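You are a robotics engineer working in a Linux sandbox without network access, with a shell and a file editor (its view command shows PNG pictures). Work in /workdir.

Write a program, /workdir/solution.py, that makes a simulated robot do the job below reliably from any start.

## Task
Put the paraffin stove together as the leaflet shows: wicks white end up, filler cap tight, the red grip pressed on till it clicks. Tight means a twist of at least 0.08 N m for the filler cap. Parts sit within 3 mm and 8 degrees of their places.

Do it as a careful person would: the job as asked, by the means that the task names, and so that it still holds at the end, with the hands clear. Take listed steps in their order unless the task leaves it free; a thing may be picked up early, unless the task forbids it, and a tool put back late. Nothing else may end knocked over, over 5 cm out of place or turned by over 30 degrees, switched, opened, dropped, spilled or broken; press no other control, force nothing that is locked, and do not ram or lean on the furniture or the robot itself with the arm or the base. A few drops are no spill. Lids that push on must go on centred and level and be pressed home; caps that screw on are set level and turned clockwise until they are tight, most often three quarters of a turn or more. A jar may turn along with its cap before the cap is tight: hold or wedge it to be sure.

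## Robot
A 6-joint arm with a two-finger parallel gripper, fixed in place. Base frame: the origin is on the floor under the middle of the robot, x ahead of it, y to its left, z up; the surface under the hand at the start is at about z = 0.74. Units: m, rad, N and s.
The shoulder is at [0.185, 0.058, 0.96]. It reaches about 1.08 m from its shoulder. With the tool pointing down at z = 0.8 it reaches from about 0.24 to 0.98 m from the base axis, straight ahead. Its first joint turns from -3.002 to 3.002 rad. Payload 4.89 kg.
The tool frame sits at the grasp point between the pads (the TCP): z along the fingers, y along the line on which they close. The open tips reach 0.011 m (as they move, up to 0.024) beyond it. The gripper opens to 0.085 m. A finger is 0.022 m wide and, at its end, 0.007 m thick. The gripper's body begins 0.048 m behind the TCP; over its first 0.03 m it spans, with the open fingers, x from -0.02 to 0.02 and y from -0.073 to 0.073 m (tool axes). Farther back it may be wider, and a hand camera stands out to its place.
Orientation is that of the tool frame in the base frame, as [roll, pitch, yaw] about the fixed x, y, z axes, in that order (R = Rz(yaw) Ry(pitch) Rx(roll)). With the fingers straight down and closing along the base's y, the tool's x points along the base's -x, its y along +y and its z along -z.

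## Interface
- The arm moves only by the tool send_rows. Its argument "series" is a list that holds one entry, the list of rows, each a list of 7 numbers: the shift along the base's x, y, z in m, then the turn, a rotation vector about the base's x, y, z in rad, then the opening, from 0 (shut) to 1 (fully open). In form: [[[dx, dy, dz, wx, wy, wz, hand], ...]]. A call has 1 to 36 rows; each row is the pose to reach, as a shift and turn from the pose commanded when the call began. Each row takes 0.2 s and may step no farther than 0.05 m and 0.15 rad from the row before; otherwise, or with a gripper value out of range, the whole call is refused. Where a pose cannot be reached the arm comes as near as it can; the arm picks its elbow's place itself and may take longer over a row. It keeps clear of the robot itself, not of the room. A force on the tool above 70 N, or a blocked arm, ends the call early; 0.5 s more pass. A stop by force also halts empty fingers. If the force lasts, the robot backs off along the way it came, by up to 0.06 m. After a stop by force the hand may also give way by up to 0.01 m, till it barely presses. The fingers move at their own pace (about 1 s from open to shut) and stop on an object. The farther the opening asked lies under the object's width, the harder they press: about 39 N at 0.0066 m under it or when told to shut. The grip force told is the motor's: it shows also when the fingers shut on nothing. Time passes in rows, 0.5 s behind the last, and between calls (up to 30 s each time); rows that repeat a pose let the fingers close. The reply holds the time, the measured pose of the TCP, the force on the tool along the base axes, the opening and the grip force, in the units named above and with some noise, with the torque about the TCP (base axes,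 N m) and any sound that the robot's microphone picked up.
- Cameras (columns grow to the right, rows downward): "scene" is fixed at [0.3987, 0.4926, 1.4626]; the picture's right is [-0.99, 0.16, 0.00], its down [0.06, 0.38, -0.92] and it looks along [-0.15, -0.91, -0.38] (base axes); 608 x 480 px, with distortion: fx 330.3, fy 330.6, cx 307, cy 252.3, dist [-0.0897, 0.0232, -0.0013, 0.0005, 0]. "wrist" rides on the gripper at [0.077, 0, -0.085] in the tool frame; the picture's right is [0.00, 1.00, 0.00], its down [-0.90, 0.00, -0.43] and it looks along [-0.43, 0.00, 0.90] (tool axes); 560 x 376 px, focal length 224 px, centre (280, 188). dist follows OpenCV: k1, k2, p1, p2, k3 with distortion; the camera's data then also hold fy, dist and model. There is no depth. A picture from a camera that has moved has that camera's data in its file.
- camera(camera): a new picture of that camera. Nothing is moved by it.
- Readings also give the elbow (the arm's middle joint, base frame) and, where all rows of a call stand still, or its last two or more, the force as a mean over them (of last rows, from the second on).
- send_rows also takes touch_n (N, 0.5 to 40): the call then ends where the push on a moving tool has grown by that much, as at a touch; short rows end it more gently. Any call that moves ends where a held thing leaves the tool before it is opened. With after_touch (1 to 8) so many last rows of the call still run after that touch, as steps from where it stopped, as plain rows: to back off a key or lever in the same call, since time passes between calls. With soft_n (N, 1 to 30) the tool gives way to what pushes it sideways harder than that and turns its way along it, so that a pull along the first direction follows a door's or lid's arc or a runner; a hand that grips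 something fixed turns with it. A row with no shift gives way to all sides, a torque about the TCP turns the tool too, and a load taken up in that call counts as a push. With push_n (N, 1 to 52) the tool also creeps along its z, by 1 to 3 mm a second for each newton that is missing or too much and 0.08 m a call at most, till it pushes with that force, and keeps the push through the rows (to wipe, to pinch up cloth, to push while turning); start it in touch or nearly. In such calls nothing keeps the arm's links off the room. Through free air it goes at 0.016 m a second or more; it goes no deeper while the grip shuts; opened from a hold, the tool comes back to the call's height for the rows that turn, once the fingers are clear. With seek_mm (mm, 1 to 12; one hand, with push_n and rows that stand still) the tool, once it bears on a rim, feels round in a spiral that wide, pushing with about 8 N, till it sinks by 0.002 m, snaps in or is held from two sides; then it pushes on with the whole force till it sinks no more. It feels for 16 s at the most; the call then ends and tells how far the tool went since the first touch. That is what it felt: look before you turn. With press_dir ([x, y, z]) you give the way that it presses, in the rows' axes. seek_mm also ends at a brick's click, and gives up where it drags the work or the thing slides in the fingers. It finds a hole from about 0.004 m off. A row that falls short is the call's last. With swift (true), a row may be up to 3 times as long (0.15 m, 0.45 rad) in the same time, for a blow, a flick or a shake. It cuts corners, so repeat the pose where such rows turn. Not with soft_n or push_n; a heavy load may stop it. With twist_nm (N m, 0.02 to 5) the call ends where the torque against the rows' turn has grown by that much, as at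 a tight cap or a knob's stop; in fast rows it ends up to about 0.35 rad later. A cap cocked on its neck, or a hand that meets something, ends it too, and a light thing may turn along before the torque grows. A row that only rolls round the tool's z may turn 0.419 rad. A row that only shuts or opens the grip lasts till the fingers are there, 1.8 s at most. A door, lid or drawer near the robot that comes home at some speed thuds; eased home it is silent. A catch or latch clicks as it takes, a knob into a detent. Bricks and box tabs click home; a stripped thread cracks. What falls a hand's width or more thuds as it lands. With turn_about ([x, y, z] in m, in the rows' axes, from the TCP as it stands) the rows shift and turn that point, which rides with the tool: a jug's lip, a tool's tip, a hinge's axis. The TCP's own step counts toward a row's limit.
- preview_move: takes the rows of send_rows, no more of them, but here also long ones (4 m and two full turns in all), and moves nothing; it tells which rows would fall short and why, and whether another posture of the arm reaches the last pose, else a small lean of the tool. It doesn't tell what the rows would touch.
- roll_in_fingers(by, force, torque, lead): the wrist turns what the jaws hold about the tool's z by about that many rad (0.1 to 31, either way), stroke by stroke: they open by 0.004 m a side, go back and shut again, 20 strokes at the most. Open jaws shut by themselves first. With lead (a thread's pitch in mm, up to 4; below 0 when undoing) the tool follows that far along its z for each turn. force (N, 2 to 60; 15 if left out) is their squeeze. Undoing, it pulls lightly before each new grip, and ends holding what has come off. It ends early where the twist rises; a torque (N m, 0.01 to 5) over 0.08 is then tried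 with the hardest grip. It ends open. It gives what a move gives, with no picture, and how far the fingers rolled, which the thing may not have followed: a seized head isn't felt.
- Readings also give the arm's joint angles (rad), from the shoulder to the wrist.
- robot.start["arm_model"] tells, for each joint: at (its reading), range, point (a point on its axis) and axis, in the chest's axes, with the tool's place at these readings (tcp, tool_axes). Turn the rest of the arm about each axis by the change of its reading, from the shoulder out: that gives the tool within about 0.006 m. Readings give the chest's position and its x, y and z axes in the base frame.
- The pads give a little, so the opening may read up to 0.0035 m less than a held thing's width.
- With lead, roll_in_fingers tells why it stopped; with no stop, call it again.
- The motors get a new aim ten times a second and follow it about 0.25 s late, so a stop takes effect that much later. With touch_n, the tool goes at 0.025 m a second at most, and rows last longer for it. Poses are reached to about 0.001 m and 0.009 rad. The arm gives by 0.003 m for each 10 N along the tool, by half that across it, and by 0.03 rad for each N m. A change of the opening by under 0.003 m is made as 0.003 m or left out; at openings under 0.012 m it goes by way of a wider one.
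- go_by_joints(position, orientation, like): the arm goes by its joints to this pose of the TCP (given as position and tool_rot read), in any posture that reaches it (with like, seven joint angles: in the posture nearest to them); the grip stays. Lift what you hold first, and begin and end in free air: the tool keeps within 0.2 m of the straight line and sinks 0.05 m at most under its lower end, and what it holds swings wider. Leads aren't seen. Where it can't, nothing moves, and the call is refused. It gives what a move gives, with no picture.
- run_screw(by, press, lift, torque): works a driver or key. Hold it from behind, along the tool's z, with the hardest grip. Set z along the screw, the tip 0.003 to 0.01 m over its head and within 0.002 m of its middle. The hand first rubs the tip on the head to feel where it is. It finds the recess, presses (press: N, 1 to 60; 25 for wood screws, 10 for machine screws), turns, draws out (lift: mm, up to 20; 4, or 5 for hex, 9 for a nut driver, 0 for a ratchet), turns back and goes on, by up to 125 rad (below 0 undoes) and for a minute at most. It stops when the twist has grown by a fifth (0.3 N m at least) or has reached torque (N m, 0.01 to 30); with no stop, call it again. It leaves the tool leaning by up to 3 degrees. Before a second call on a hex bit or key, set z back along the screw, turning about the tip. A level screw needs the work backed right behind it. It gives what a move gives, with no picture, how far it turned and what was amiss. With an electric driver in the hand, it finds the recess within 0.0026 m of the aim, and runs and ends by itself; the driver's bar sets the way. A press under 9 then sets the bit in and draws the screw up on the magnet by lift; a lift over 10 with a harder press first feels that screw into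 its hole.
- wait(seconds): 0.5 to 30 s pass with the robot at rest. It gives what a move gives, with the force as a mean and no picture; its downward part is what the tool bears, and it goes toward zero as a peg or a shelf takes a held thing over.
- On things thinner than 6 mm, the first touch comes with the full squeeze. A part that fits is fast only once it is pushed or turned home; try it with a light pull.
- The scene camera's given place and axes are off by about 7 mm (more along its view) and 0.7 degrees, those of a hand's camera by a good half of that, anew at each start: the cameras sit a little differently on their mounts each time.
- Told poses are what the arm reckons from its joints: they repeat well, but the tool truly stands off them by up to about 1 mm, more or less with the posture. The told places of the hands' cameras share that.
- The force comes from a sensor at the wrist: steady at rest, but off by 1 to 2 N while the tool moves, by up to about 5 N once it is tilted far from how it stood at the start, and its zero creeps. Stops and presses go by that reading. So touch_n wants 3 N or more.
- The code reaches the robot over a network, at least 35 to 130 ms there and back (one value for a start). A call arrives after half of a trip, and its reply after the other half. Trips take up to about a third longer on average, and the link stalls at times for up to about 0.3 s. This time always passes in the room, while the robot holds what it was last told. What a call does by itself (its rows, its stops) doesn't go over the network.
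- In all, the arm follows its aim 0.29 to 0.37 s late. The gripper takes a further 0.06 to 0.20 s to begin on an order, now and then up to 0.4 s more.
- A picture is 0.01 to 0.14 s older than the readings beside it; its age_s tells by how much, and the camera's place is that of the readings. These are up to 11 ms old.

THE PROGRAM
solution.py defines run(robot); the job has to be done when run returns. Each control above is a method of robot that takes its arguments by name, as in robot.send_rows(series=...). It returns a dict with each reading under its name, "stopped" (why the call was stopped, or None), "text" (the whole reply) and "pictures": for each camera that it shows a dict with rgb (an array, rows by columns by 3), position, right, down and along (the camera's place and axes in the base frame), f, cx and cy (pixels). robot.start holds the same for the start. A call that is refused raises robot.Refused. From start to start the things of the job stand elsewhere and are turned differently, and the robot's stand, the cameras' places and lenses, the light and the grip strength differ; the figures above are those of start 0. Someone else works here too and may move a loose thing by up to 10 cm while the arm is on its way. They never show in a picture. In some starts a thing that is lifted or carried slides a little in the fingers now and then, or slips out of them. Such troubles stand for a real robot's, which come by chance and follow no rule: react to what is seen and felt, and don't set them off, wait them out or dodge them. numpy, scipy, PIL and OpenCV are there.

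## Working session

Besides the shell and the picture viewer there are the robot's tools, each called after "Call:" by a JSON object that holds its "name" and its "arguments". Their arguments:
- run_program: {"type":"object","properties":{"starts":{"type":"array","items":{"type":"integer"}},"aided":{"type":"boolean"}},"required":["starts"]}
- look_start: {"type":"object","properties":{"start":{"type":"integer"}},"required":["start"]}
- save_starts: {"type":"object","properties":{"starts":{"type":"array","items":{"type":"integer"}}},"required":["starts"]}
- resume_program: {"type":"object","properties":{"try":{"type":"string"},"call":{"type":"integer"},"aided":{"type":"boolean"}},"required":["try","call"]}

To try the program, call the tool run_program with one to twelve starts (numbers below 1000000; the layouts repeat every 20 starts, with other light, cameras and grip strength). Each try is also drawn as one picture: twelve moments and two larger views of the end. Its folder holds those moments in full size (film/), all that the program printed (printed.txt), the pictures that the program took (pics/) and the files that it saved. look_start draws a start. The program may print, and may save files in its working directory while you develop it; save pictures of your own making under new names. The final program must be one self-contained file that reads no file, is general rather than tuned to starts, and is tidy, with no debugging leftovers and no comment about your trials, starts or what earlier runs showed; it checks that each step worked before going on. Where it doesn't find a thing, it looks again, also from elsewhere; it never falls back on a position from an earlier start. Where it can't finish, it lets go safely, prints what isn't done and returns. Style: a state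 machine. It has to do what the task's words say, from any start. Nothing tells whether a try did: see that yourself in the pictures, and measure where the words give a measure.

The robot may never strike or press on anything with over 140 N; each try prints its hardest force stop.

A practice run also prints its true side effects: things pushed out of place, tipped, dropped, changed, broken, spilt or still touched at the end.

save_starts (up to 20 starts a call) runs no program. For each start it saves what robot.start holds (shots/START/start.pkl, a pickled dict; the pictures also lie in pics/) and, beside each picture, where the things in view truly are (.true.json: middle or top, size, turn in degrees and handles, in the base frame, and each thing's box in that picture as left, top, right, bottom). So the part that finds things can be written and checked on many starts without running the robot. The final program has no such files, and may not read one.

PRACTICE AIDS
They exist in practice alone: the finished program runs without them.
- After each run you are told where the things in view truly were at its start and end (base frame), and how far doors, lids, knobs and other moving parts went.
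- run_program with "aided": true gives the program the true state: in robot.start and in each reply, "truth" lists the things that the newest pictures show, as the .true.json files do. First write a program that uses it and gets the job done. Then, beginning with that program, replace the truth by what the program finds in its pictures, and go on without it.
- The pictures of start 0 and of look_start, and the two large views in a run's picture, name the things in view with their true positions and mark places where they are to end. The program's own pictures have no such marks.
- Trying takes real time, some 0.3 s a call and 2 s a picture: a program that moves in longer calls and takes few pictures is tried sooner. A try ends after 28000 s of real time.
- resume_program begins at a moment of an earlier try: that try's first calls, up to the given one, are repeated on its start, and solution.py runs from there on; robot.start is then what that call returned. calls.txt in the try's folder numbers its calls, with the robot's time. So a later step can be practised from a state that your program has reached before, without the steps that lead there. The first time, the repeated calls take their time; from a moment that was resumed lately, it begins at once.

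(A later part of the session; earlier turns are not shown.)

```bash
cd /workdir; ls; wc -l src/*; cat build.sh; cat src/a_head.py src/b_arm.py
```

```text
__pycache__
ba0.py
build.sh
dev.py
drops.py
fix.pkl
found.pkl
geo.py
leaf.pkl
m1.py
m2.py
m3.py
m4.py
m5.py
meas.py
mont.py
pics
pk.py
runs
shots
solution.py
src
start0
t1.py
t10.py
t11.py
t12.py
t13.py
t14.py
t15.py
t16.py
t17.py
t18.py
t19.py
t2.py
t20.py
t21.py
t22.py
t23.py
t24.py
t25.py
t26.py
t27.py
t28.py
t29.py
t3.py
t30.py
t31.py
t4.py
t5.py
t6.py
t7.py
t8.py
t9.py
trace.py
true.pkl
v
x1.py
x2.py
x3.py
x4.py
x5.py
xh.py
xlib.py
y1.py
y2.py
   86 src/a_head.py
  176 src/b_arm.py
  149 src/c_view.py
  239 src/d_shapes.py
  203 src/e_fit.py
  103 src/e_tumble.py
  125 src/f_bench.py
  283 src/g_job.py
 1364 total
#!/bin/bash
cd /workdir
cat src/[a-z]_*.py > solution.py
if [ "$1" != final ]; then cat trace.py $2 >> solution.py; fi
python3 -m py_compile solution.py && wc -l solution.py
"""Assemble the paraffin stove in the leaflet's order, guided by the wrist camera and by touch."""
import cv2
import numpy as np
from scipy.optimize import least_squares
from scipy.spatial.transform import Rotation

UP = np.array([0.0, 0.0, 1.0])
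TAU = 2 * np.pi
TABLE = 0.74


# ---------------------------------------------------------------- geometry

def unit(v):
    return v / np.maximum(np.linalg.norm(v, axis=-1, keepdims=True), 1e-12)


def wrap(angle, period=TAU):
    return (angle + period / 2) % period - period / 2


def turn(vector):
    return Rotation.from_rotvec(vector).as_matrix()


def yawed(angle):
    return turn(UP * angle)


def radial(angle):
    angle = np.asarray(angle, float)
    return np.stack([np.cos(angle), np.sin(angle), np.zeros_like(angle)], -1)


def bearing(v):
    return float(np.arctan2(v[1], v[0]))


def flat(v):
    return float(np.hypot(v[0], v[1]))


def at_height(p, z):
    return np.array([p[0], p[1], z])


def hand_down(heading, lean=0.0):
    """Tool axes with the fingers down (leaning ahead by `lean`) and the camera facing `heading`."""
    return yawed(heading) @ turn([0, -lean, 0]) @ np.diag([-1.0, 1.0, -1.0])


class Pose:
    """A rigid frame: origin p and axes R (as columns)."""

    def __init__(self, p, R=None):
        self.p = np.array(p, float)
        self.R = np.eye(3) if R is None else np.array(R, float)

    def __matmul__(self, other):
        return Pose(self.p + self.R @ other.p, self.R @ other.R)

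    def __call__(self, points):
        return np.asarray(points, float) @ self.R.T + self.p

    def inv(self):
        return Pose(-self.R.T @ self.p, self.R.T)

    def nudged(self, step):
        """This frame shifted and turned about its origin, both in the outer axes."""
        return Pose(self.p + step[:3], turn(step[3:6]) @ self.R)

    @property
    def axis(self):
        return self.R[:, 2]

    @property
    def yaw(self):
        return bearing(self.R[:, 0])

    @property
    def tilt(self):
        return float(np.arccos(np.clip(self.R[2, 2], -1, 1)))


class Trouble(Exception):
    """A step did not go as planned; the text says what was seen or felt."""


# ---------------------------------------------------------------- the arm

FULL_GAP = 0.085
EASE = 0.008  # how much wider than a part the fingers open to let it go
CAMERA = np.array([0.077, 0, -0.085])


def tip_reach(gap):
    """How far the fingertips stand beyond the TCP; they swing on a parallel linkage."""
    return float(np.sqrt(0.05714 ** 2 - (gap / 2 - 0.0049) ** 2) - 0.0328)


def hand_balls(gap):
    """The hand as balls in the tool frame: rows of x, y, z, radius."""
    tip, half = tip_reach(gap), gap / 2
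    balls = [(0, 0, -0.088, 0.04), (0, 0, -0.13, 0.045), (0, 0, -0.18, 0.045), (0, 0, -0.24, 0.06),
             (0.088, 0, -0.1, 0.026), (0.06, 0, -0.12, 0.02), (-0.055, 0, -0.11, 0.026)]
    for side in (-1, 1):
        balls += [(x, side * (half + 0.0035), tip - z, 0.0035)
                  for x in (-0.008, 0, 0.008) for z in (0.0035, 0.013, 0.023, 0.034)]
        balls += [(x, side * (half + 0.008), tip - z, 0.006) for x in (-0.004, 0.004) for z in (0.02, 0.03)]
        balls += [(0, side * (half + 0.012), tip - 0.047, 0.016), (0, side * (0.04 + 0.18 * gap), -0.06, 0.02)]
    return np.array(balls)


class Reach:
    """What the arm can reach, from the link lengths in the robot's own model."""

    def __init__(self, start):
        model = start["arm_model"]
        points = np.array(model["point"]) + start["chest position"]
        tcp = np.array(model["tcp"]) + start["chest position"]
        along, hinge = np.array(model["tool_axes"][2]), np.array(model["axis"][1])

        def span(a, b):
            return np.linalg.norm(np.cross(b - a, hinge))

        self.hand = (tcp - points[5]) @ along
        wrist = tcp - self.hand * along
        self.root = at_height(points[0], points[1][2])
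        self.side = (wrist - self.root) @ hinge
        self.link = span(points[4], wrist)
        self.length = span(points[1], points[3]) + span(points[3], points[4])

    def azimuth(self, p):
        return bearing(p - self.root)

    def spare(self, pose):
        """How much further the two long links could stretch at this tool pose."""
        wrist = pose.p - self.hand * pose.axis - self.root
        swing = bearing(wrist) - np.arcsin(np.clip(self.side / max(flat(wrist), 1e-6), -1, 1))
        hinge = radial(swing + np.pi / 2)
        link = unit(np.cross(pose.axis, hinge))
        return self.length - np.linalg.norm(wrist - self.side * hinge - self.link * link)

    def leaned(self, pose):
        """The pose, leaning outward about the TCP no more than it takes to reach it."""
        hinge = radial(self.azimuth(pose.p) - np.pi / 2)
        for lean in np.arange(0, 0.7, 0.01):
            tried = Pose(pose.p, turn(hinge * lean) @ pose.R)
            if self.spare(tried) > 0.008:
                return tried
        return self.drawn_in(tried)

    def drawn_in(self, pose):
        """The pose, moved toward the robot no more than it takes to reach it."""
        inward = -radial(self.azimuth(pose.p))
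        for back in np.arange(0, 0.6, 0.005):
            tried = Pose(pose.p + inward * back, pose.R)
            if self.spare(tried) > 0.008:
                break
        return tried

    def heading(self, pose):
        """The way the camera faces, counted so that it never passes the wrist's stop."""
        azimuth = self.azimuth(pose.p)
        return azimuth + wrap(bearing(pose.R[:, 1]) - np.pi / 2 - azimuth)


class Arm:
    """Moves the tool, keeping track of the pose last commanded."""

    def __init__(self, robot):
        self.robot = robot
        self.reach = Reach(robot.start)
        self.reading = robot.start
        self.aim = self.pose
        self.opening = self.gap
        self.sounds = []
        self.lost = False

    @property
    def pose(self):
        return Pose(self.reading["position"], Rotation.from_euler("xyz", self.reading["tool_rot"]).as_matrix())

    @property
    def gap(self):
        return float(np.clip(self.reading["finger_gap"], 0, FULL_GAP))

    @property
    def force(self):
        return np.array(self.reading.get("mean force", self.reading["contact_force"]), float)

    def note(self, reading):
        self.reading = reading
        self.sounds += [line[6:].strip() for line in reading["text"].splitlines() if line.startswith("heard:")]
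        self.lost = self.lost or "left the tool" in (reading["stopped"] or "")

    def send(self, poses, **options):
        """Run the poses as rows; tell whether something stopped the arm on the way."""
        while poses:
            rows = []
            for pose in poses[:36]:
                spin = Rotation.from_matrix(pose.R @ self.aim.R.T).as_rotvec()
                if np.linalg.norm(spin) > 2.9:
                    break
                rows.append([*map(float, pose.p - self.aim.p), *map(float, spin), self.opening / FULL_GAP])
            self.note(self.robot.send_rows(series=[rows], **options))
            self.aim, poses = poses[len(rows) - 1], poses[len(rows):]
            if self.reading["stopped"] or "commanded pose" in self.reading["text"]:
                self.aim = self.pose
                return True
        return False

    def line(self, start, goal, step, spin=0.12):
        """Poses along a straight line, with the hand turning the way that the wrist allows."""
        first, last = self.reach.heading(start), self.reach.heading(goal)
        base = yawed(-first) @ start.R
        tilt = Rotation.from_matrix(yawed(-last) @ goal.R @ base.T).as_rotvec()
        count = int(np.ceil(max(np.linalg.norm(goal.p - start.p) / step,
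                                (abs(last - first) + np.linalg.norm(tilt)) / spin, 1)))
        return [Pose(start.p + (goal.p - start.p) * s, yawed(first + (last - first) * s) @ turn(tilt * s) @ base)
                for s in np.arange(1, count + 1) / count]

    def go(self, *goals, step=0.035):
        """Move through free air by way of these poses, and come to rest."""
        poses, last = [], self.aim
        for corner in goals:
            for pose in self.line(last, corner, step):
                pose = pose if self.reach.spare(pose) > 0.003 else self.reach.leaned(pose)
                poses += self.line(poses[-1] if poses else self.aim, pose, 0.048, 0.145)
            poses.append(poses[-1])
            last = corner
        if self.send(poses):
            raise Trouble(self.reading["stopped"] or "the arm fell short")
        if np.linalg.norm(self.pose.p - self.aim.p) > 0.004 and np.linalg.norm(self.force) < 6:
            self.aim = self.pose
            raise Trouble("the arm is not where it was sent")

    def shift(self, offset, step=0.01):
        """Move by an offset without turning; tell whether the arm was stopped."""
        poses = self.line(self.aim, Pose(self.aim.p + offset, self.aim.R), step)
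        return self.send(poses + poses[-1:])

    def feel(self, offset, force, step=0.004):
        """Move by an offset until the push has grown by `force`; tell whether it did."""
        return self.send(self.line(self.aim, Pose(self.aim.p + offset, self.aim.R), step), touch_n=force)

    def bring(self, point, target, tolerance=0.0005, tries=3):
        """Shift sideways until a point of the tool frame stands over the target."""
        for _ in range(tries):
            error = at_height(target - self.pose(point), 0)
            if flat(error) < tolerance:
                return
            self.shift(error * (1 if flat(error) > 0.0015 else 0.7))

    def set_gap(self, gap):
        self.opening = float(np.clip(gap, 0, FULL_GAP))
        self.send([self.aim])
        self.lost = False

    def rest(self, seconds=0.5):
        self.note(self.robot.wait(seconds=seconds))
        return self.force
```

```bash
cd /workdir; cat src/c_view.py src/d_shapes.py
```

```text
# ---------------------------------------------------------------- pictures

def told_pose(picture):
    u, _, vt = np.linalg.svd(np.stack([picture[k] for k in ("right", "down", "along")], 1).astype(float))
    return Pose(picture["position"], u @ vt)


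def sample(image, pixels):
    """Bilinear samples of an image at pixel places of any shape; zero outside."""
    places = np.clip(pixels, -9, 9000).astype(np.float32).reshape(-1, 2)
    count = len(places)
    grid = np.concatenate([places, np.zeros((-count % 512 + 512, 2), np.float32)]).reshape(-1, 512, 2)
    values = cv2.remap(image, grid, None, cv2.INTER_LINEAR)
    return values.reshape(-1, *image.shape[2:])[:count].reshape(*pixels.shape[:-1], *image.shape[2:])


def hand_hulls(gap):
    """Convex pieces, in the tool frame, that cover what the wrist camera sees of the hand."""
    tip, half = tip_reach(gap), gap / 2

    def slab(side, x, inner, outer, z):
        return [(a, side * b, z) for a in (-x, x) for b in (inner, outer)]

    tip -= 0.001
    hulls = [slab(1, 0.021, -0.04, 0.04, -0.054) + slab(1, 0.04, -0.04, 0.04, -0.085)]
    for side in (-1, 1):
        hulls += [slab(side, 0.011, half, half + 0.007, tip) + slab(side, 0.011, half, half + 0.007, tip - 0.04),
                  slab(side, 0.007, half + 0.002, half + 0.014, tip - 0.007)
                  + slab(side, 0.007, half + 0.002, half + 0.015, tip - 0.04),
                  slab(side, 0.01, half + 0.002, half + 0.014, tip - 0.038)
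                  + slab(side, 0.018, half, half + 0.014, tip - 0.052) + slab(side, 0.018, 0.005, 0.02, -0.072),
                  slab(side, 0.007, half + 0.01, half + 0.031, tip - 0.041)
                  + slab(side, 0.007, 0.035, 0.066 + 0.1 * gap, -0.058 - 0.25 * gap)
                  + slab(side, 0.007, 0.035, 0.06, -0.09)]
    return [np.array(h) for h in hulls]


class View:
    """A picture with its camera. `error` corrects the told camera by a shift and a turn."""

    def __init__(self, picture, error=np.zeros(6), tool=None, gap=FULL_GAP):
        self.picture, self.told, self.tool, self.gap = picture, told_pose(picture), tool, gap
        self.size = np.array(picture["rgb"].shape[1::-1])
        self.rgb = cv2.GaussianBlur(picture["rgb"].astype(np.float32), (0, 0), 0.6)
        self.tone = np.sqrt(self.rgb + 8) * 20
        self.grain = 1.5 + float(np.median(np.linalg.norm(np.diff(self.tone, axis=0), axis=2)))
        self.fields = {}
        self.correct(error)

    def correct(self, error):
        self.error = np.array(error)
        self.camera = self.camera_with(error)
        self.fields.clear()
        self.free = np.ones(self.rgb.shape[:2], np.float32)
        self.free[:3], self.free[-3:], self.free[:, :3], self.free[:, -3:] = 0, 0, 0, 0
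        if self.tool is not None:
            for hull in hand_hulls(self.gap):
                corners = np.clip(self.project(self.tool(hull)), -3000, 3000)
                cv2.fillConvexPoly(self.free, cv2.convexHull(np.round(corners).astype(np.int32)), 0)
            self.free = cv2.erode(self.free, np.ones((3, 3)))

    def camera_with(self, error):
        return self.told @ Pose(error[:3], turn(error[3:6]))

    def project(self, points, error=None):
        camera, error = (self.camera, self.error) if error is None else (self.camera_with(error), error)
        local = (points - camera.p) @ camera.R
        xy = local[..., :2] / np.maximum(local[..., 2:], 1e-3)
        picture = self.picture
        if "dist" in picture:
            k1, k2 = picture["dist"][:2]
            r2 = np.minimum((xy ** 2).sum(-1, keepdims=True), 3)
            xy = xy * (1 + k1 * r2 + k2 * r2 ** 2)
        focal = np.array([picture["f"], picture.get("fy", picture["f"])])
        return xy * focal + [picture["cx"], picture["cy"]]

    def without(self, things):
        """This view, blind along the outlines of these things, so that nothing else is fitted to them."""
        view = View(self.picture, self.error, self.tool, self.gap)
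        for shape, pose in things:
            edges = shape.outline(pose.inv()(self.camera.p))
            edges = edges[self.sees(pose(edges[:, :3]))]
            strokes = [self.project(pose(edges[:, :3] + edges[:, 3:6] * s)) for s in (-0.004, 0.004)]
            cv2.polylines(view.free, np.round(np.stack(strokes, 1)).astype(np.int32), False, 0, 2)
        return view

    def sees(self, points):
        return sample(self.free, self.project(points)) > 0.9

    def colour(self, points):
        return sample(self.rgb, self.project(points))

    def tints(self, points, table):
        """Colours against the table's, as logarithms: red over green, blue over green, brightness."""
        ratio = np.log(((self.rgb if points is None else self.colour(points)) + 6) / (table + 6))
        return ratio[..., [0, 2, 1]] - ratio[..., 1:2] * [1, 1, 0]

    def table_colour(self):
        """The commonest of the cool colours in sight."""
        colours = self.rgb[self.free > 0] + 6
        colours = colours[(colours[:, 2] > 0.95 * colours[:, 0]) & (colours[:, 1] > 60)]
        cells = np.round(np.log(colours[:, ::2] / colours[:, 1:2]) / 0.025) @ [1, 1000]
        values, counts = np.unique(cells, return_counts=True)
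        return np.median(colours[cells == values[counts.argmax()]], 0) - 6

    def field(self, blur):
        """Edge directions as doubled angles, with strong and moderate edges counting nearly alike."""
        if blur not in self.fields:
            smooth = cv2.GaussianBlur(self.tone, (0, 0), 0.5 + 0.25 * blur)
            gx, gy = (cv2.Sobel(smooth, cv2.CV_32F, *d, scale=0.125) for d in ((1, 0), (0, 1)))
            doubled = np.dstack([(gx * gx - gy * gy).sum(2), 2 * (gx * gy).sum(2)])
            strength = np.linalg.norm(doubled, axis=2)
            nearby = cv2.GaussianBlur(cv2.dilate(strength, np.ones((3, 3))), (0, 0), 1.0)
            field = doubled * (self.free / (nearby + 25 + 4 * np.median(strength)))[..., None]
            self.fields[blur] = cv2.GaussianBlur(field, (0, 0), blur) if blur else field
        return self.fields[blur]

    def normals(self, points, tangents, error=None):
        pixels = self.project(points, error)
        along = unit(self.project(points + 1e-4 * tangents, error) - pixels)
        return pixels, np.stack([-along[..., 1], along[..., 0]], -1)

    def agreement(self, points, tangents, blur):
        """For each model point, how well a picture edge runs along it (-1 to 1), and if it is in sight."""
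        pixels, n = self.normals(points, tangents)
        field = sample(self.field(blur), pixels)
        fit = field[..., 0] * (n[..., 0] ** 2 - n[..., 1] ** 2) + field[..., 1] * 2 * n[..., 0] * n[..., 1]
        return fit, sample(self.free, pixels)

    def edges_near(self, points, tangents, signs, span, error=None):
        """The picture edge within `span` pixels of each model point: how clear it is, place and normal.

        A row of `signs` that is not zero says how the colour has to change from inside to outside.
        """
        pixels, n = self.normals(points, tangents, error)
        steps = np.arange(-span - 0.5, span + 0.51, 0.25)
        profile = sample(self.tone, pixels[:, None] + n[:, None] * steps[:, None])
        slope, steps = profile[:, 4:] - profile[:, :-4], steps[2:-2]
        strength = np.where(signs.any(1)[:, None], (slope * signs[:, None]).sum(2), np.linalg.norm(slope, axis=2))
        peak = (strength[:, 1:-1] >= strength[:, :-2]) & (strength[:, 1:-1] > strength[:, 2:])
        merit = np.where(peak, strength[:, 1:-1], 0) * np.exp(-0.7 * (steps[1:-1] / span) ** 2)
        best, rows = merit.argmax(1) + 1, np.arange(len(points))
        before, top, after = (strength[rows, best + k] for k in (-1, 0, 1))
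        offset = steps[best] + 0.125 * np.clip((before - after) / np.minimum(before - 2 * top + after, -1e-6), -1, 1)
        places = pixels + n * offset[:, None]
        found = (merit.max(1) > 0) & (sample(self.free, pixels) > 0.9) & (sample(self.free, places) > 0.9)
        return found * np.clip(top / self.grain - 1, 0, 1), places, n


# ---------------------------------------------------------------- shapes

PLAIN = (0, 0, 0)
FROM_BRASS = (-0.6, -0.15, 0.75)
FROM_RED = (-0.6, 0.55, 0.55)
FROM_WHITE = (0.7, 0, -0.7)
FROM_GLINT = (-0.75, -0.6, -0.25)
FROM_STEEL = (-0.7, 0.55, 0.45)
TO_GREEN = (-0.8, 0.5, -0.3)
FROM_DARK = (0.58, 0.58, 0.58)
TO_DARK = (-0.58, -0.58, -0.58)
TO_BRASS = (0.85, 0.4, -0.3)


def hoop(radius, *heights, count=6):
    return np.vstack([radius * radial((np.arange(count) + k / 2) * TAU / count) + UP * z
                      for k, z in enumerate(heights)])


def drum(radius, foot, top, bore=-1.0, at=(0, 0)):
    """An upright cylinder or tube."""
    return [at[0], at[1], radius, bore, foot, top]


def edge_rows(points, tangents, change, facing):
    """Edge points as rows: place, tangent, the way that has to face the eye, change of colour outward."""
    return np.hstack([points, tangents, facing * np.cross(tangents, UP), np.tile(change, (len(points), 1))])


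def circle(radius, z, at=(0, 0), change=PLAIN, facing=0):
    count = int(np.clip(TAU * radius / 0.004, 20, 72))
    angles = np.arange(count) * TAU / count
    return edge_rows(at_height(at, z) + radius * radial(angles), radial(angles + np.pi / 2), change, facing)


def border(corners, change=PLAIN, facing=0, step=0.004):
    """Edge points along a run of straight lines, which goes anticlockwise round its inside."""
    rows = []
    for a, b in zip(np.array(corners[:-1], float), np.array(corners[1:], float)):
        count = int(np.ceil(np.linalg.norm(b - a) / step))
        along = (np.arange(count)[:, None] + 0.5) / count
        rows.append(edge_rows(a + (b - a) * along, np.tile(unit(b - a), (count, 1)), change, facing))
    return np.vstack(rows)


def disc(radius, foot, top, at=(0, 0), change=PLAIN):
    """The silhouette of a flat disc; with foot and top exchanged, that of a hole."""
    return np.vstack([circle(radius, foot, at, change, 1), circle(radius, top, at, change, -1)])


def block(x0, x1, y, foot, top, change=PLAIN):
    """The silhouette of a low block."""
    corners = [(x1, y), (x0, y), (x0, -y), (x1, -y), (x1, y)]
    return np.vstack([border([(*c, z) for c in corners], change, facing) for z, facing in ((foot, 1), (top, -1))])


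def spun(edges, angle):
    """Edge points turned about the upright axis."""
    return np.hstack([edges[:, k:k + 3] @ yawed(angle).T for k in (0, 3, 6)] + [edges[:, 9:]])


class Shape:
    """A thing in its own frame, whose origin is the middle of its foot.

    `walls` are drums whose sides show as edges; `bulk` are further drums that only take up room.
    """

    def __init__(self, edges, walls=(), bulk=(), flank=PLAIN):
        self.edges, self.flank = np.vstack(edges), flank
        self.walls = np.array(walls, float).reshape(-1, 6)
        self.drums = np.vstack([self.walls, np.array(bulk, float).reshape(-1, 6)])
        self.height = self.drums[:, 5].max()
        self.radius = (np.hypot(self.drums[:, 0], self.drums[:, 1]) + self.drums[:, 2]).max()
        self.middle = UP * self.height / 2
        self.cloud = np.vstack([hoop(radius, z, count=int(4 + radius / 0.004)) + [x, y, 0]
                                for x, y, radius, _, foot, top in self.drums
                                for z in np.linspace(foot, top, 2 + int((top - foot) / 0.03))])

    def outline(self, eye):
        """The edge points in sight from `eye`, with the silhouettes of the walls."""
        if eye[2] > self.height:
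            rows = [self.edges[((eye - self.edges[:, :3]) * self.edges[:, 6:9]).sum(1) >= 0]]
        else:
            rows = [self.edges * (np.arange(12) < 6)]
        for x, y, radius, _, foot, top in self.walls:
            toward = eye - [x, y, 0]
            if flat(toward) > 1.3 * radius:
                for side in (-1, 1):
                    rim = [x, y, 0] + radius * radial(bearing(toward) + side * np.arccos(radius / flat(toward)))
                    rows.append(border([at_height(rim, z) for z in (foot, top)[::side]], self.flank,
                                       step=max(0.003, (top - foot) / 9.5)))
        rows = np.vstack(rows)
        return rows[~self.hides(eye, rows[:, :3])]

    def hides(self, eye, points, margin=-0.0004):
        radius, bore, foot, top = self.drums[:, 2:].T
        ray, start = (eye - points)[:, None], points[:, None, :2] - self.drums[:, :2]
        rise = np.where(abs(ray[..., 2]) < 1e-6, 1e-6, ray[..., 2])
        first, last = np.sort([np.clip((z - points[:, 2:]) / rise, 0, 1) for z in (foot - margin, top + margin)], 0)
        closest = np.clip(-(ray[..., :2] * start).sum(2) / ((ray[..., :2] ** 2).sum(2) + 1e-12), first, last)
        near, *ends = (np.linalg.norm(start + t[..., None] * ray[..., :2], axis=2) for t in (closest, first, last))
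        return ((last > first) & (near < radius + margin) & (np.maximum(*ends) > bore - margin)).any(1)

    def distance(self, points):
        """How far each point is from the bulk."""
        radius, bore, foot, top = self.drums[:, 2:].T
        out, z = np.linalg.norm(points[:, None, :2] - self.drums[:, :2], axis=2), points[:, 2:]
        across, along = np.maximum(out - radius, bore - out), np.maximum(foot - z, z - top)
        outside = np.hypot(np.maximum(across, 0), np.maximum(along, 0))
        return (outside + np.minimum(np.maximum(across, along), 0)).min(1)


def sleeve(radius, height, wall):
    return Shape([circle(radius, height), circle(radius - wall, height), circle(radius, 0), circle(radius - wall, 0)],
                 [drum(radius, 0, height, radius - wall)])


THIRDS = np.arange(3) * TAU / 3
TUBES = 0.045 * radial((np.arange(8) + 0.5) * TAU / 8)
SOCKETS = 0.103 * radial(THIRDS + np.pi)
NECK = 0.137 * radial(TAU / 3)
PIN = np.array([0.135, 0, 0])
PLATE, BOSS, SOCKET_TOP, NECK_TOP, PIN_TOP, LEVER_TOP = 0.09, 0.096, 0.076, 0.0675, 0.081, 0.0675

STOVE = Shape(
    [circle(0.0862, PLATE, change=TO_GREEN), circle(0.0275, BOSS), circle(0.0095, 0.067, NECK, TO_BRASS),
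     circle(0.0557, BOSS, change=TO_DARK), circle(0.0531, BOSS, change=FROM_DARK),
     circle(0.0766, BOSS, change=TO_DARK), circle(0.0741, BOSS, change=FROM_DARK),
     *[circle(0.0085, PLATE, at, FROM_BRASS) for at in TUBES],
     *[circle(0.006, SOCKET_TOP, at, FROM_DARK) for at in SOCKETS],
     *[circle(0.01, SOCKET_TOP, at) for at in SOCKETS],
     border([(0.095, -0.0067, LEVER_TOP), (0.142, -0.0067, LEVER_TOP), (0.142, 0.0067, LEVER_TOP),
             (0.095, 0.0067, LEVER_TOP)], TO_DARK)],
    bulk=[drum(0.12, 0, 0.045), drum(0.1, 0.045, 0.06), drum(0.0862, 0.06, PLATE), drum(0.0275, PLATE, BOSS),
          drum(0.0557, PLATE, BOSS, 0.0531), drum(0.0766, PLATE, BOSS, 0.0741),
          drum(0.016, 0, 0.055, at=NECK), drum(0.012, 0.055, 0.065, at=NECK),
          drum(0.003, LEVER_TOP, PIN_TOP, at=PIN), drum(0.007, LEVER_TOP - 0.003, LEVER_TOP, at=PIN),
          *[drum(0.01, 0.045, SOCKET_TOP, at=at) for at in SOCKETS]])
CAP = Shape([circle(0.0163, 0, change=FROM_BRASS, facing=1), circle(0.0166, 0.0159, change=FROM_BRASS, facing=-1),
             circle(0.0166, 0.0159, change=FROM_GLINT, facing=1), circle(0.013, 0)],
            [drum(0.0163, 0, 0.014)], [drum(0.015, 0, 0.016)])
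GRIP = Shape([circle(0.0106, 0, change=FROM_RED, facing=1), circle(0.0109, 0.0205, change=FROM_RED, facing=-1),
              circle(0.0109, 0.0205, facing=1), circle(0.008, 0.024, facing=1), circle(0.0033, 0)],
             [drum(0.0106, 0, 0.0205)], [drum(0.008, 0.0205, 0.024)])
WICK = Shape([circle(0.0047, 0.0587, facing=-1), circle(0.0053, 0.044, change=FROM_WHITE, facing=1),
              circle(0.005, 0.001, facing=1)], [drum(0.0053, 0.002, 0.058)])
SMALL_SLEEVE = sleeve(0.033, 0.075, 0.003)
LARGE_SLEEVE = sleeve(0.0608, 0.08, 0.0028)
SHIELD = sleeve(0.0818, 0.0975, 0.002)
SPREADER = Shape([disc(0.0367, 0.006, 0.009), circle(0.0072, 0.025, facing=-1)], [drum(0.0075, 0.009, 0.025)],
                 [drum(0.0367, 0.006, 0.009), drum(0.028, 0, 0.006)])
POST = Shape([circle(0.009, 0.14), circle(0.0035, 0.14, facing=1), circle(0.0016, 0.152, facing=-1),
              circle(0.0047, 0.001, facing=1)], [drum(0.006, 0.005, 0.133), drum(0.0035, 0.14, 0.147)],
             [drum(0.009, 0.137, 0.14), drum(0.0016, 0.147, 0.152), drum(0.0045, 0, 0.005)], FROM_STEEL)
EYES = 0.103 * radial(THIRDS + np.pi)
RING = Shape(
    [disc(0.0941, 0, 0.0035), disc(0.0765, 0.0035, 0.0005), *[disc(0.0107, 0.001, 0.007, at) for at in EYES],
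     *[disc(0.0048, 0.006, 0.002, at) for at in EYES],
     *[spun(block(0.041, 0.075, 0.001, 0.004, 0.021), angle) for angle in THIRDS]],
    bulk=[drum(0.094, 0, 0.0035, 0.0765), *[drum(0.0107, 0, 0.007, 0.0048, at) for at in EYES],
          *[drum(0.001, 0.004, 0.021, at=r * radial(a)) for a in THIRDS for r in np.arange(0.042, 0.094, 0.005)]])


def rack(length, width, height, holes):
    """A wooden block; the drums that stand for it leave the holes' room free."""
    return Shape([block(-length / 2, length / 2, width / 2, 0, height, FROM_BRASS),
                  *[circle(0.0062, height, at, FROM_DARK, 1) for at in holes]],
                 bulk=[drum(0.02, 0, height, at=(x, y)) for x in np.linspace(-1, 1, 6) * (length / 2 - 0.02)
                       for y in np.linspace(-1, 1, 2) * (width / 2 - 0.02)])


LEAFLET = Shape([border([(0, -0.22, 0), (0, 0.22, 0)])],
                bulk=[drum(r, 0, 0.32, at=(-r, y)) for r, count in ((0.03, 12), (0.1, 4))
                      for y in np.linspace(r - 0.23, 0.23 - r, count)])
WICK_HOLES = np.array([(x, y, 0) for y in (-0.017, 0.017) for x in (-0.045, -0.015, 0.015, 0.045)])
POST_HOLES = np.array([(x, 0, 0) for x in (-0.036, 0, 0.036)])
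WICK_RACK = rack(0.124, 0.067, 0.022, WICK_HOLES)
POST_RACK = rack(0.109, 0.04, 0.03, POST_HOLES)


# ---------------------------------------------------------------- kinds of things

class Coat:
    """Points within a thing, and the bounds of the colour that they show (see View.tints)."""

    def __init__(self, points, red, blue, bright):
        self.points, self.bounds = points, np.array([red, blue, bright])

    def likeness(self, tints):
        beyond = np.maximum(np.maximum(self.bounds[:, 0] - tints, tints - self.bounds[:, 1]), 0)
        return np.exp(-0.5 * ((beyond / [0.03, 0.04, 0.2]) ** 2).sum(-1))


class Kind:
    """How a kind of thing looks and how it is handled.

    `period` is the turn that maps it onto itself, 0 if it is round. As a rule the pads take it across
    `width`, `out` from its axis, with their tips at the height `tips`; `holds` are all the pairs of height
    and width at which they can. It goes `entry` deep into its seat and is set down with the force `push`.
    """

    def __init__(self, name, shape, *coats, period=0.0, width=0.0, out=0.0, tips=0.0, holds=(), entry=0.0,
                 push=8.0):
        self.name, self.shape, self.coats, self.coat, self.period = name, shape, coats, coats[0], period
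        self.width, self.out, self.tips, self.entry, self.push = width, out, tips, entry, push
        self.holds = [hold if isinstance(hold, tuple) else (hold, width) for hold in holds]
        self.tube = len(shape.walls) == 1 and shape.walls[0, 3] > 0
        self.rod = shape.height > 4 * shape.radius


WOOD = (0.2, 0.45), (-0.6, -0.25), (-0.7, 0.4)
GREY = (0.055, 0.2), (-0.17, -0.02), (-1.5, -0.1)
PAPER = Coat(None, (0.1, 0.25), (-0.25, -0.09), (-0.25, 0.7))
TANK = Kind("stove", STOVE, Coat(hoop(0.113, 0.035, 0.035), (-0.9, -0.15), (-0.7, -0.15), (-1.6, 0.2)), period=TAU)
WICK_STAND = Kind("wick rack", WICK_RACK, Coat(hoop(0.026, 0.018, 0.012), *WOOD), period=np.pi)
POST_STAND = Kind("post rack", POST_RACK, Coat(hoop(0.016, 0.025, 0.012), *WOOD), period=np.pi)
FILLER_CAP = Kind("filler cap", CAP, Coat(hoop(0.009, 0.012), (0.1, 0.6), (-1.8, -0.42), (-1.5, 0.6)),
                  width=0.0335, tips=0.004, holds=[0.008], entry=0.011, push=6)
LEVER_GRIP = Kind("red grip", GRIP, Coat(hoop(0.005, 0.014), (0.55, 2.0), (-0.4, 0.1), (-2.2, 0.2)),
                  width=0.0218, tips=0.006, holds=[0.012], entry=0.014, push=14)
STOVE_WICK = Kind("wick", WICK, Coat(hoop(0.002, 0.053), (0.07, 0.22), (-0.25, -0.05), (-0.45, 0.7)),
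                  Coat(hoop(0.002, 0.01, 0.023, 0.036, count=2), (0.17, 0.5), (-1.4, -0.4), (-1.4, 0.3)),
                  width=0.0105, tips=0.044, holds=[0.052, 0.046, 0.034, 0.022, 0.01], entry=0.035, push=12)
SMALL = Kind("small sleeve", SMALL_SLEEVE, Coat(hoop(0.03, 0.03, 0.06), *GREY),
             width=0.066, tips=0.048, holds=[0.06], entry=0.006)
FLAME_SPREADER = Kind("flame spreader", SPREADER, Coat(hoop(0.026, 0.008, 0.008), *GREY),
                      width=0.015, tips=0.0115, holds=[0.02, (0.0075, 0.0734)], entry=0.006, push=6)
LARGE = Kind("large sleeve", LARGE_SLEEVE, Coat(hoop(0.058, 0.03, 0.06), *GREY),
             width=0.003, out=0.0594, tips=0.058, holds=[0.07], entry=0.006)
HEAT_SHIELD = Kind("heat shield", SHIELD, Coat(hoop(0.079, 0.03, 0.07), (-0.7, -0.12), (0.2, 0.7), (-1.8, 0.2)),
                   width=0.003, out=0.0808, tips=0.075, holds=[0.087], entry=0.006)
STOVE_POST = Kind("post", POST,
                  Coat(hoop(0.002, 0.045, 0.07, 0.095, 0.12, count=3), (0.05, 0.3), (-0.3, -0.01), (-1.0, 0.7)),
                  width=0.0175, tips=0.117, holds=[(z, 0.012) for z in (0.11, 0.09, 0.07, 0.05, 0.025)],
                  entry=0.021, push=10)
POT_RING = Kind("pot ring", RING, Coat(hoop(0.085, 0.002, 0.002), (0.04, 0.3), (-0.2, 0.02), (-2.5, -0.8)),
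                period=TAU / 3, width=0.002, out=0.054, tips=0.004, holds=[0.013], entry=0.012)
```

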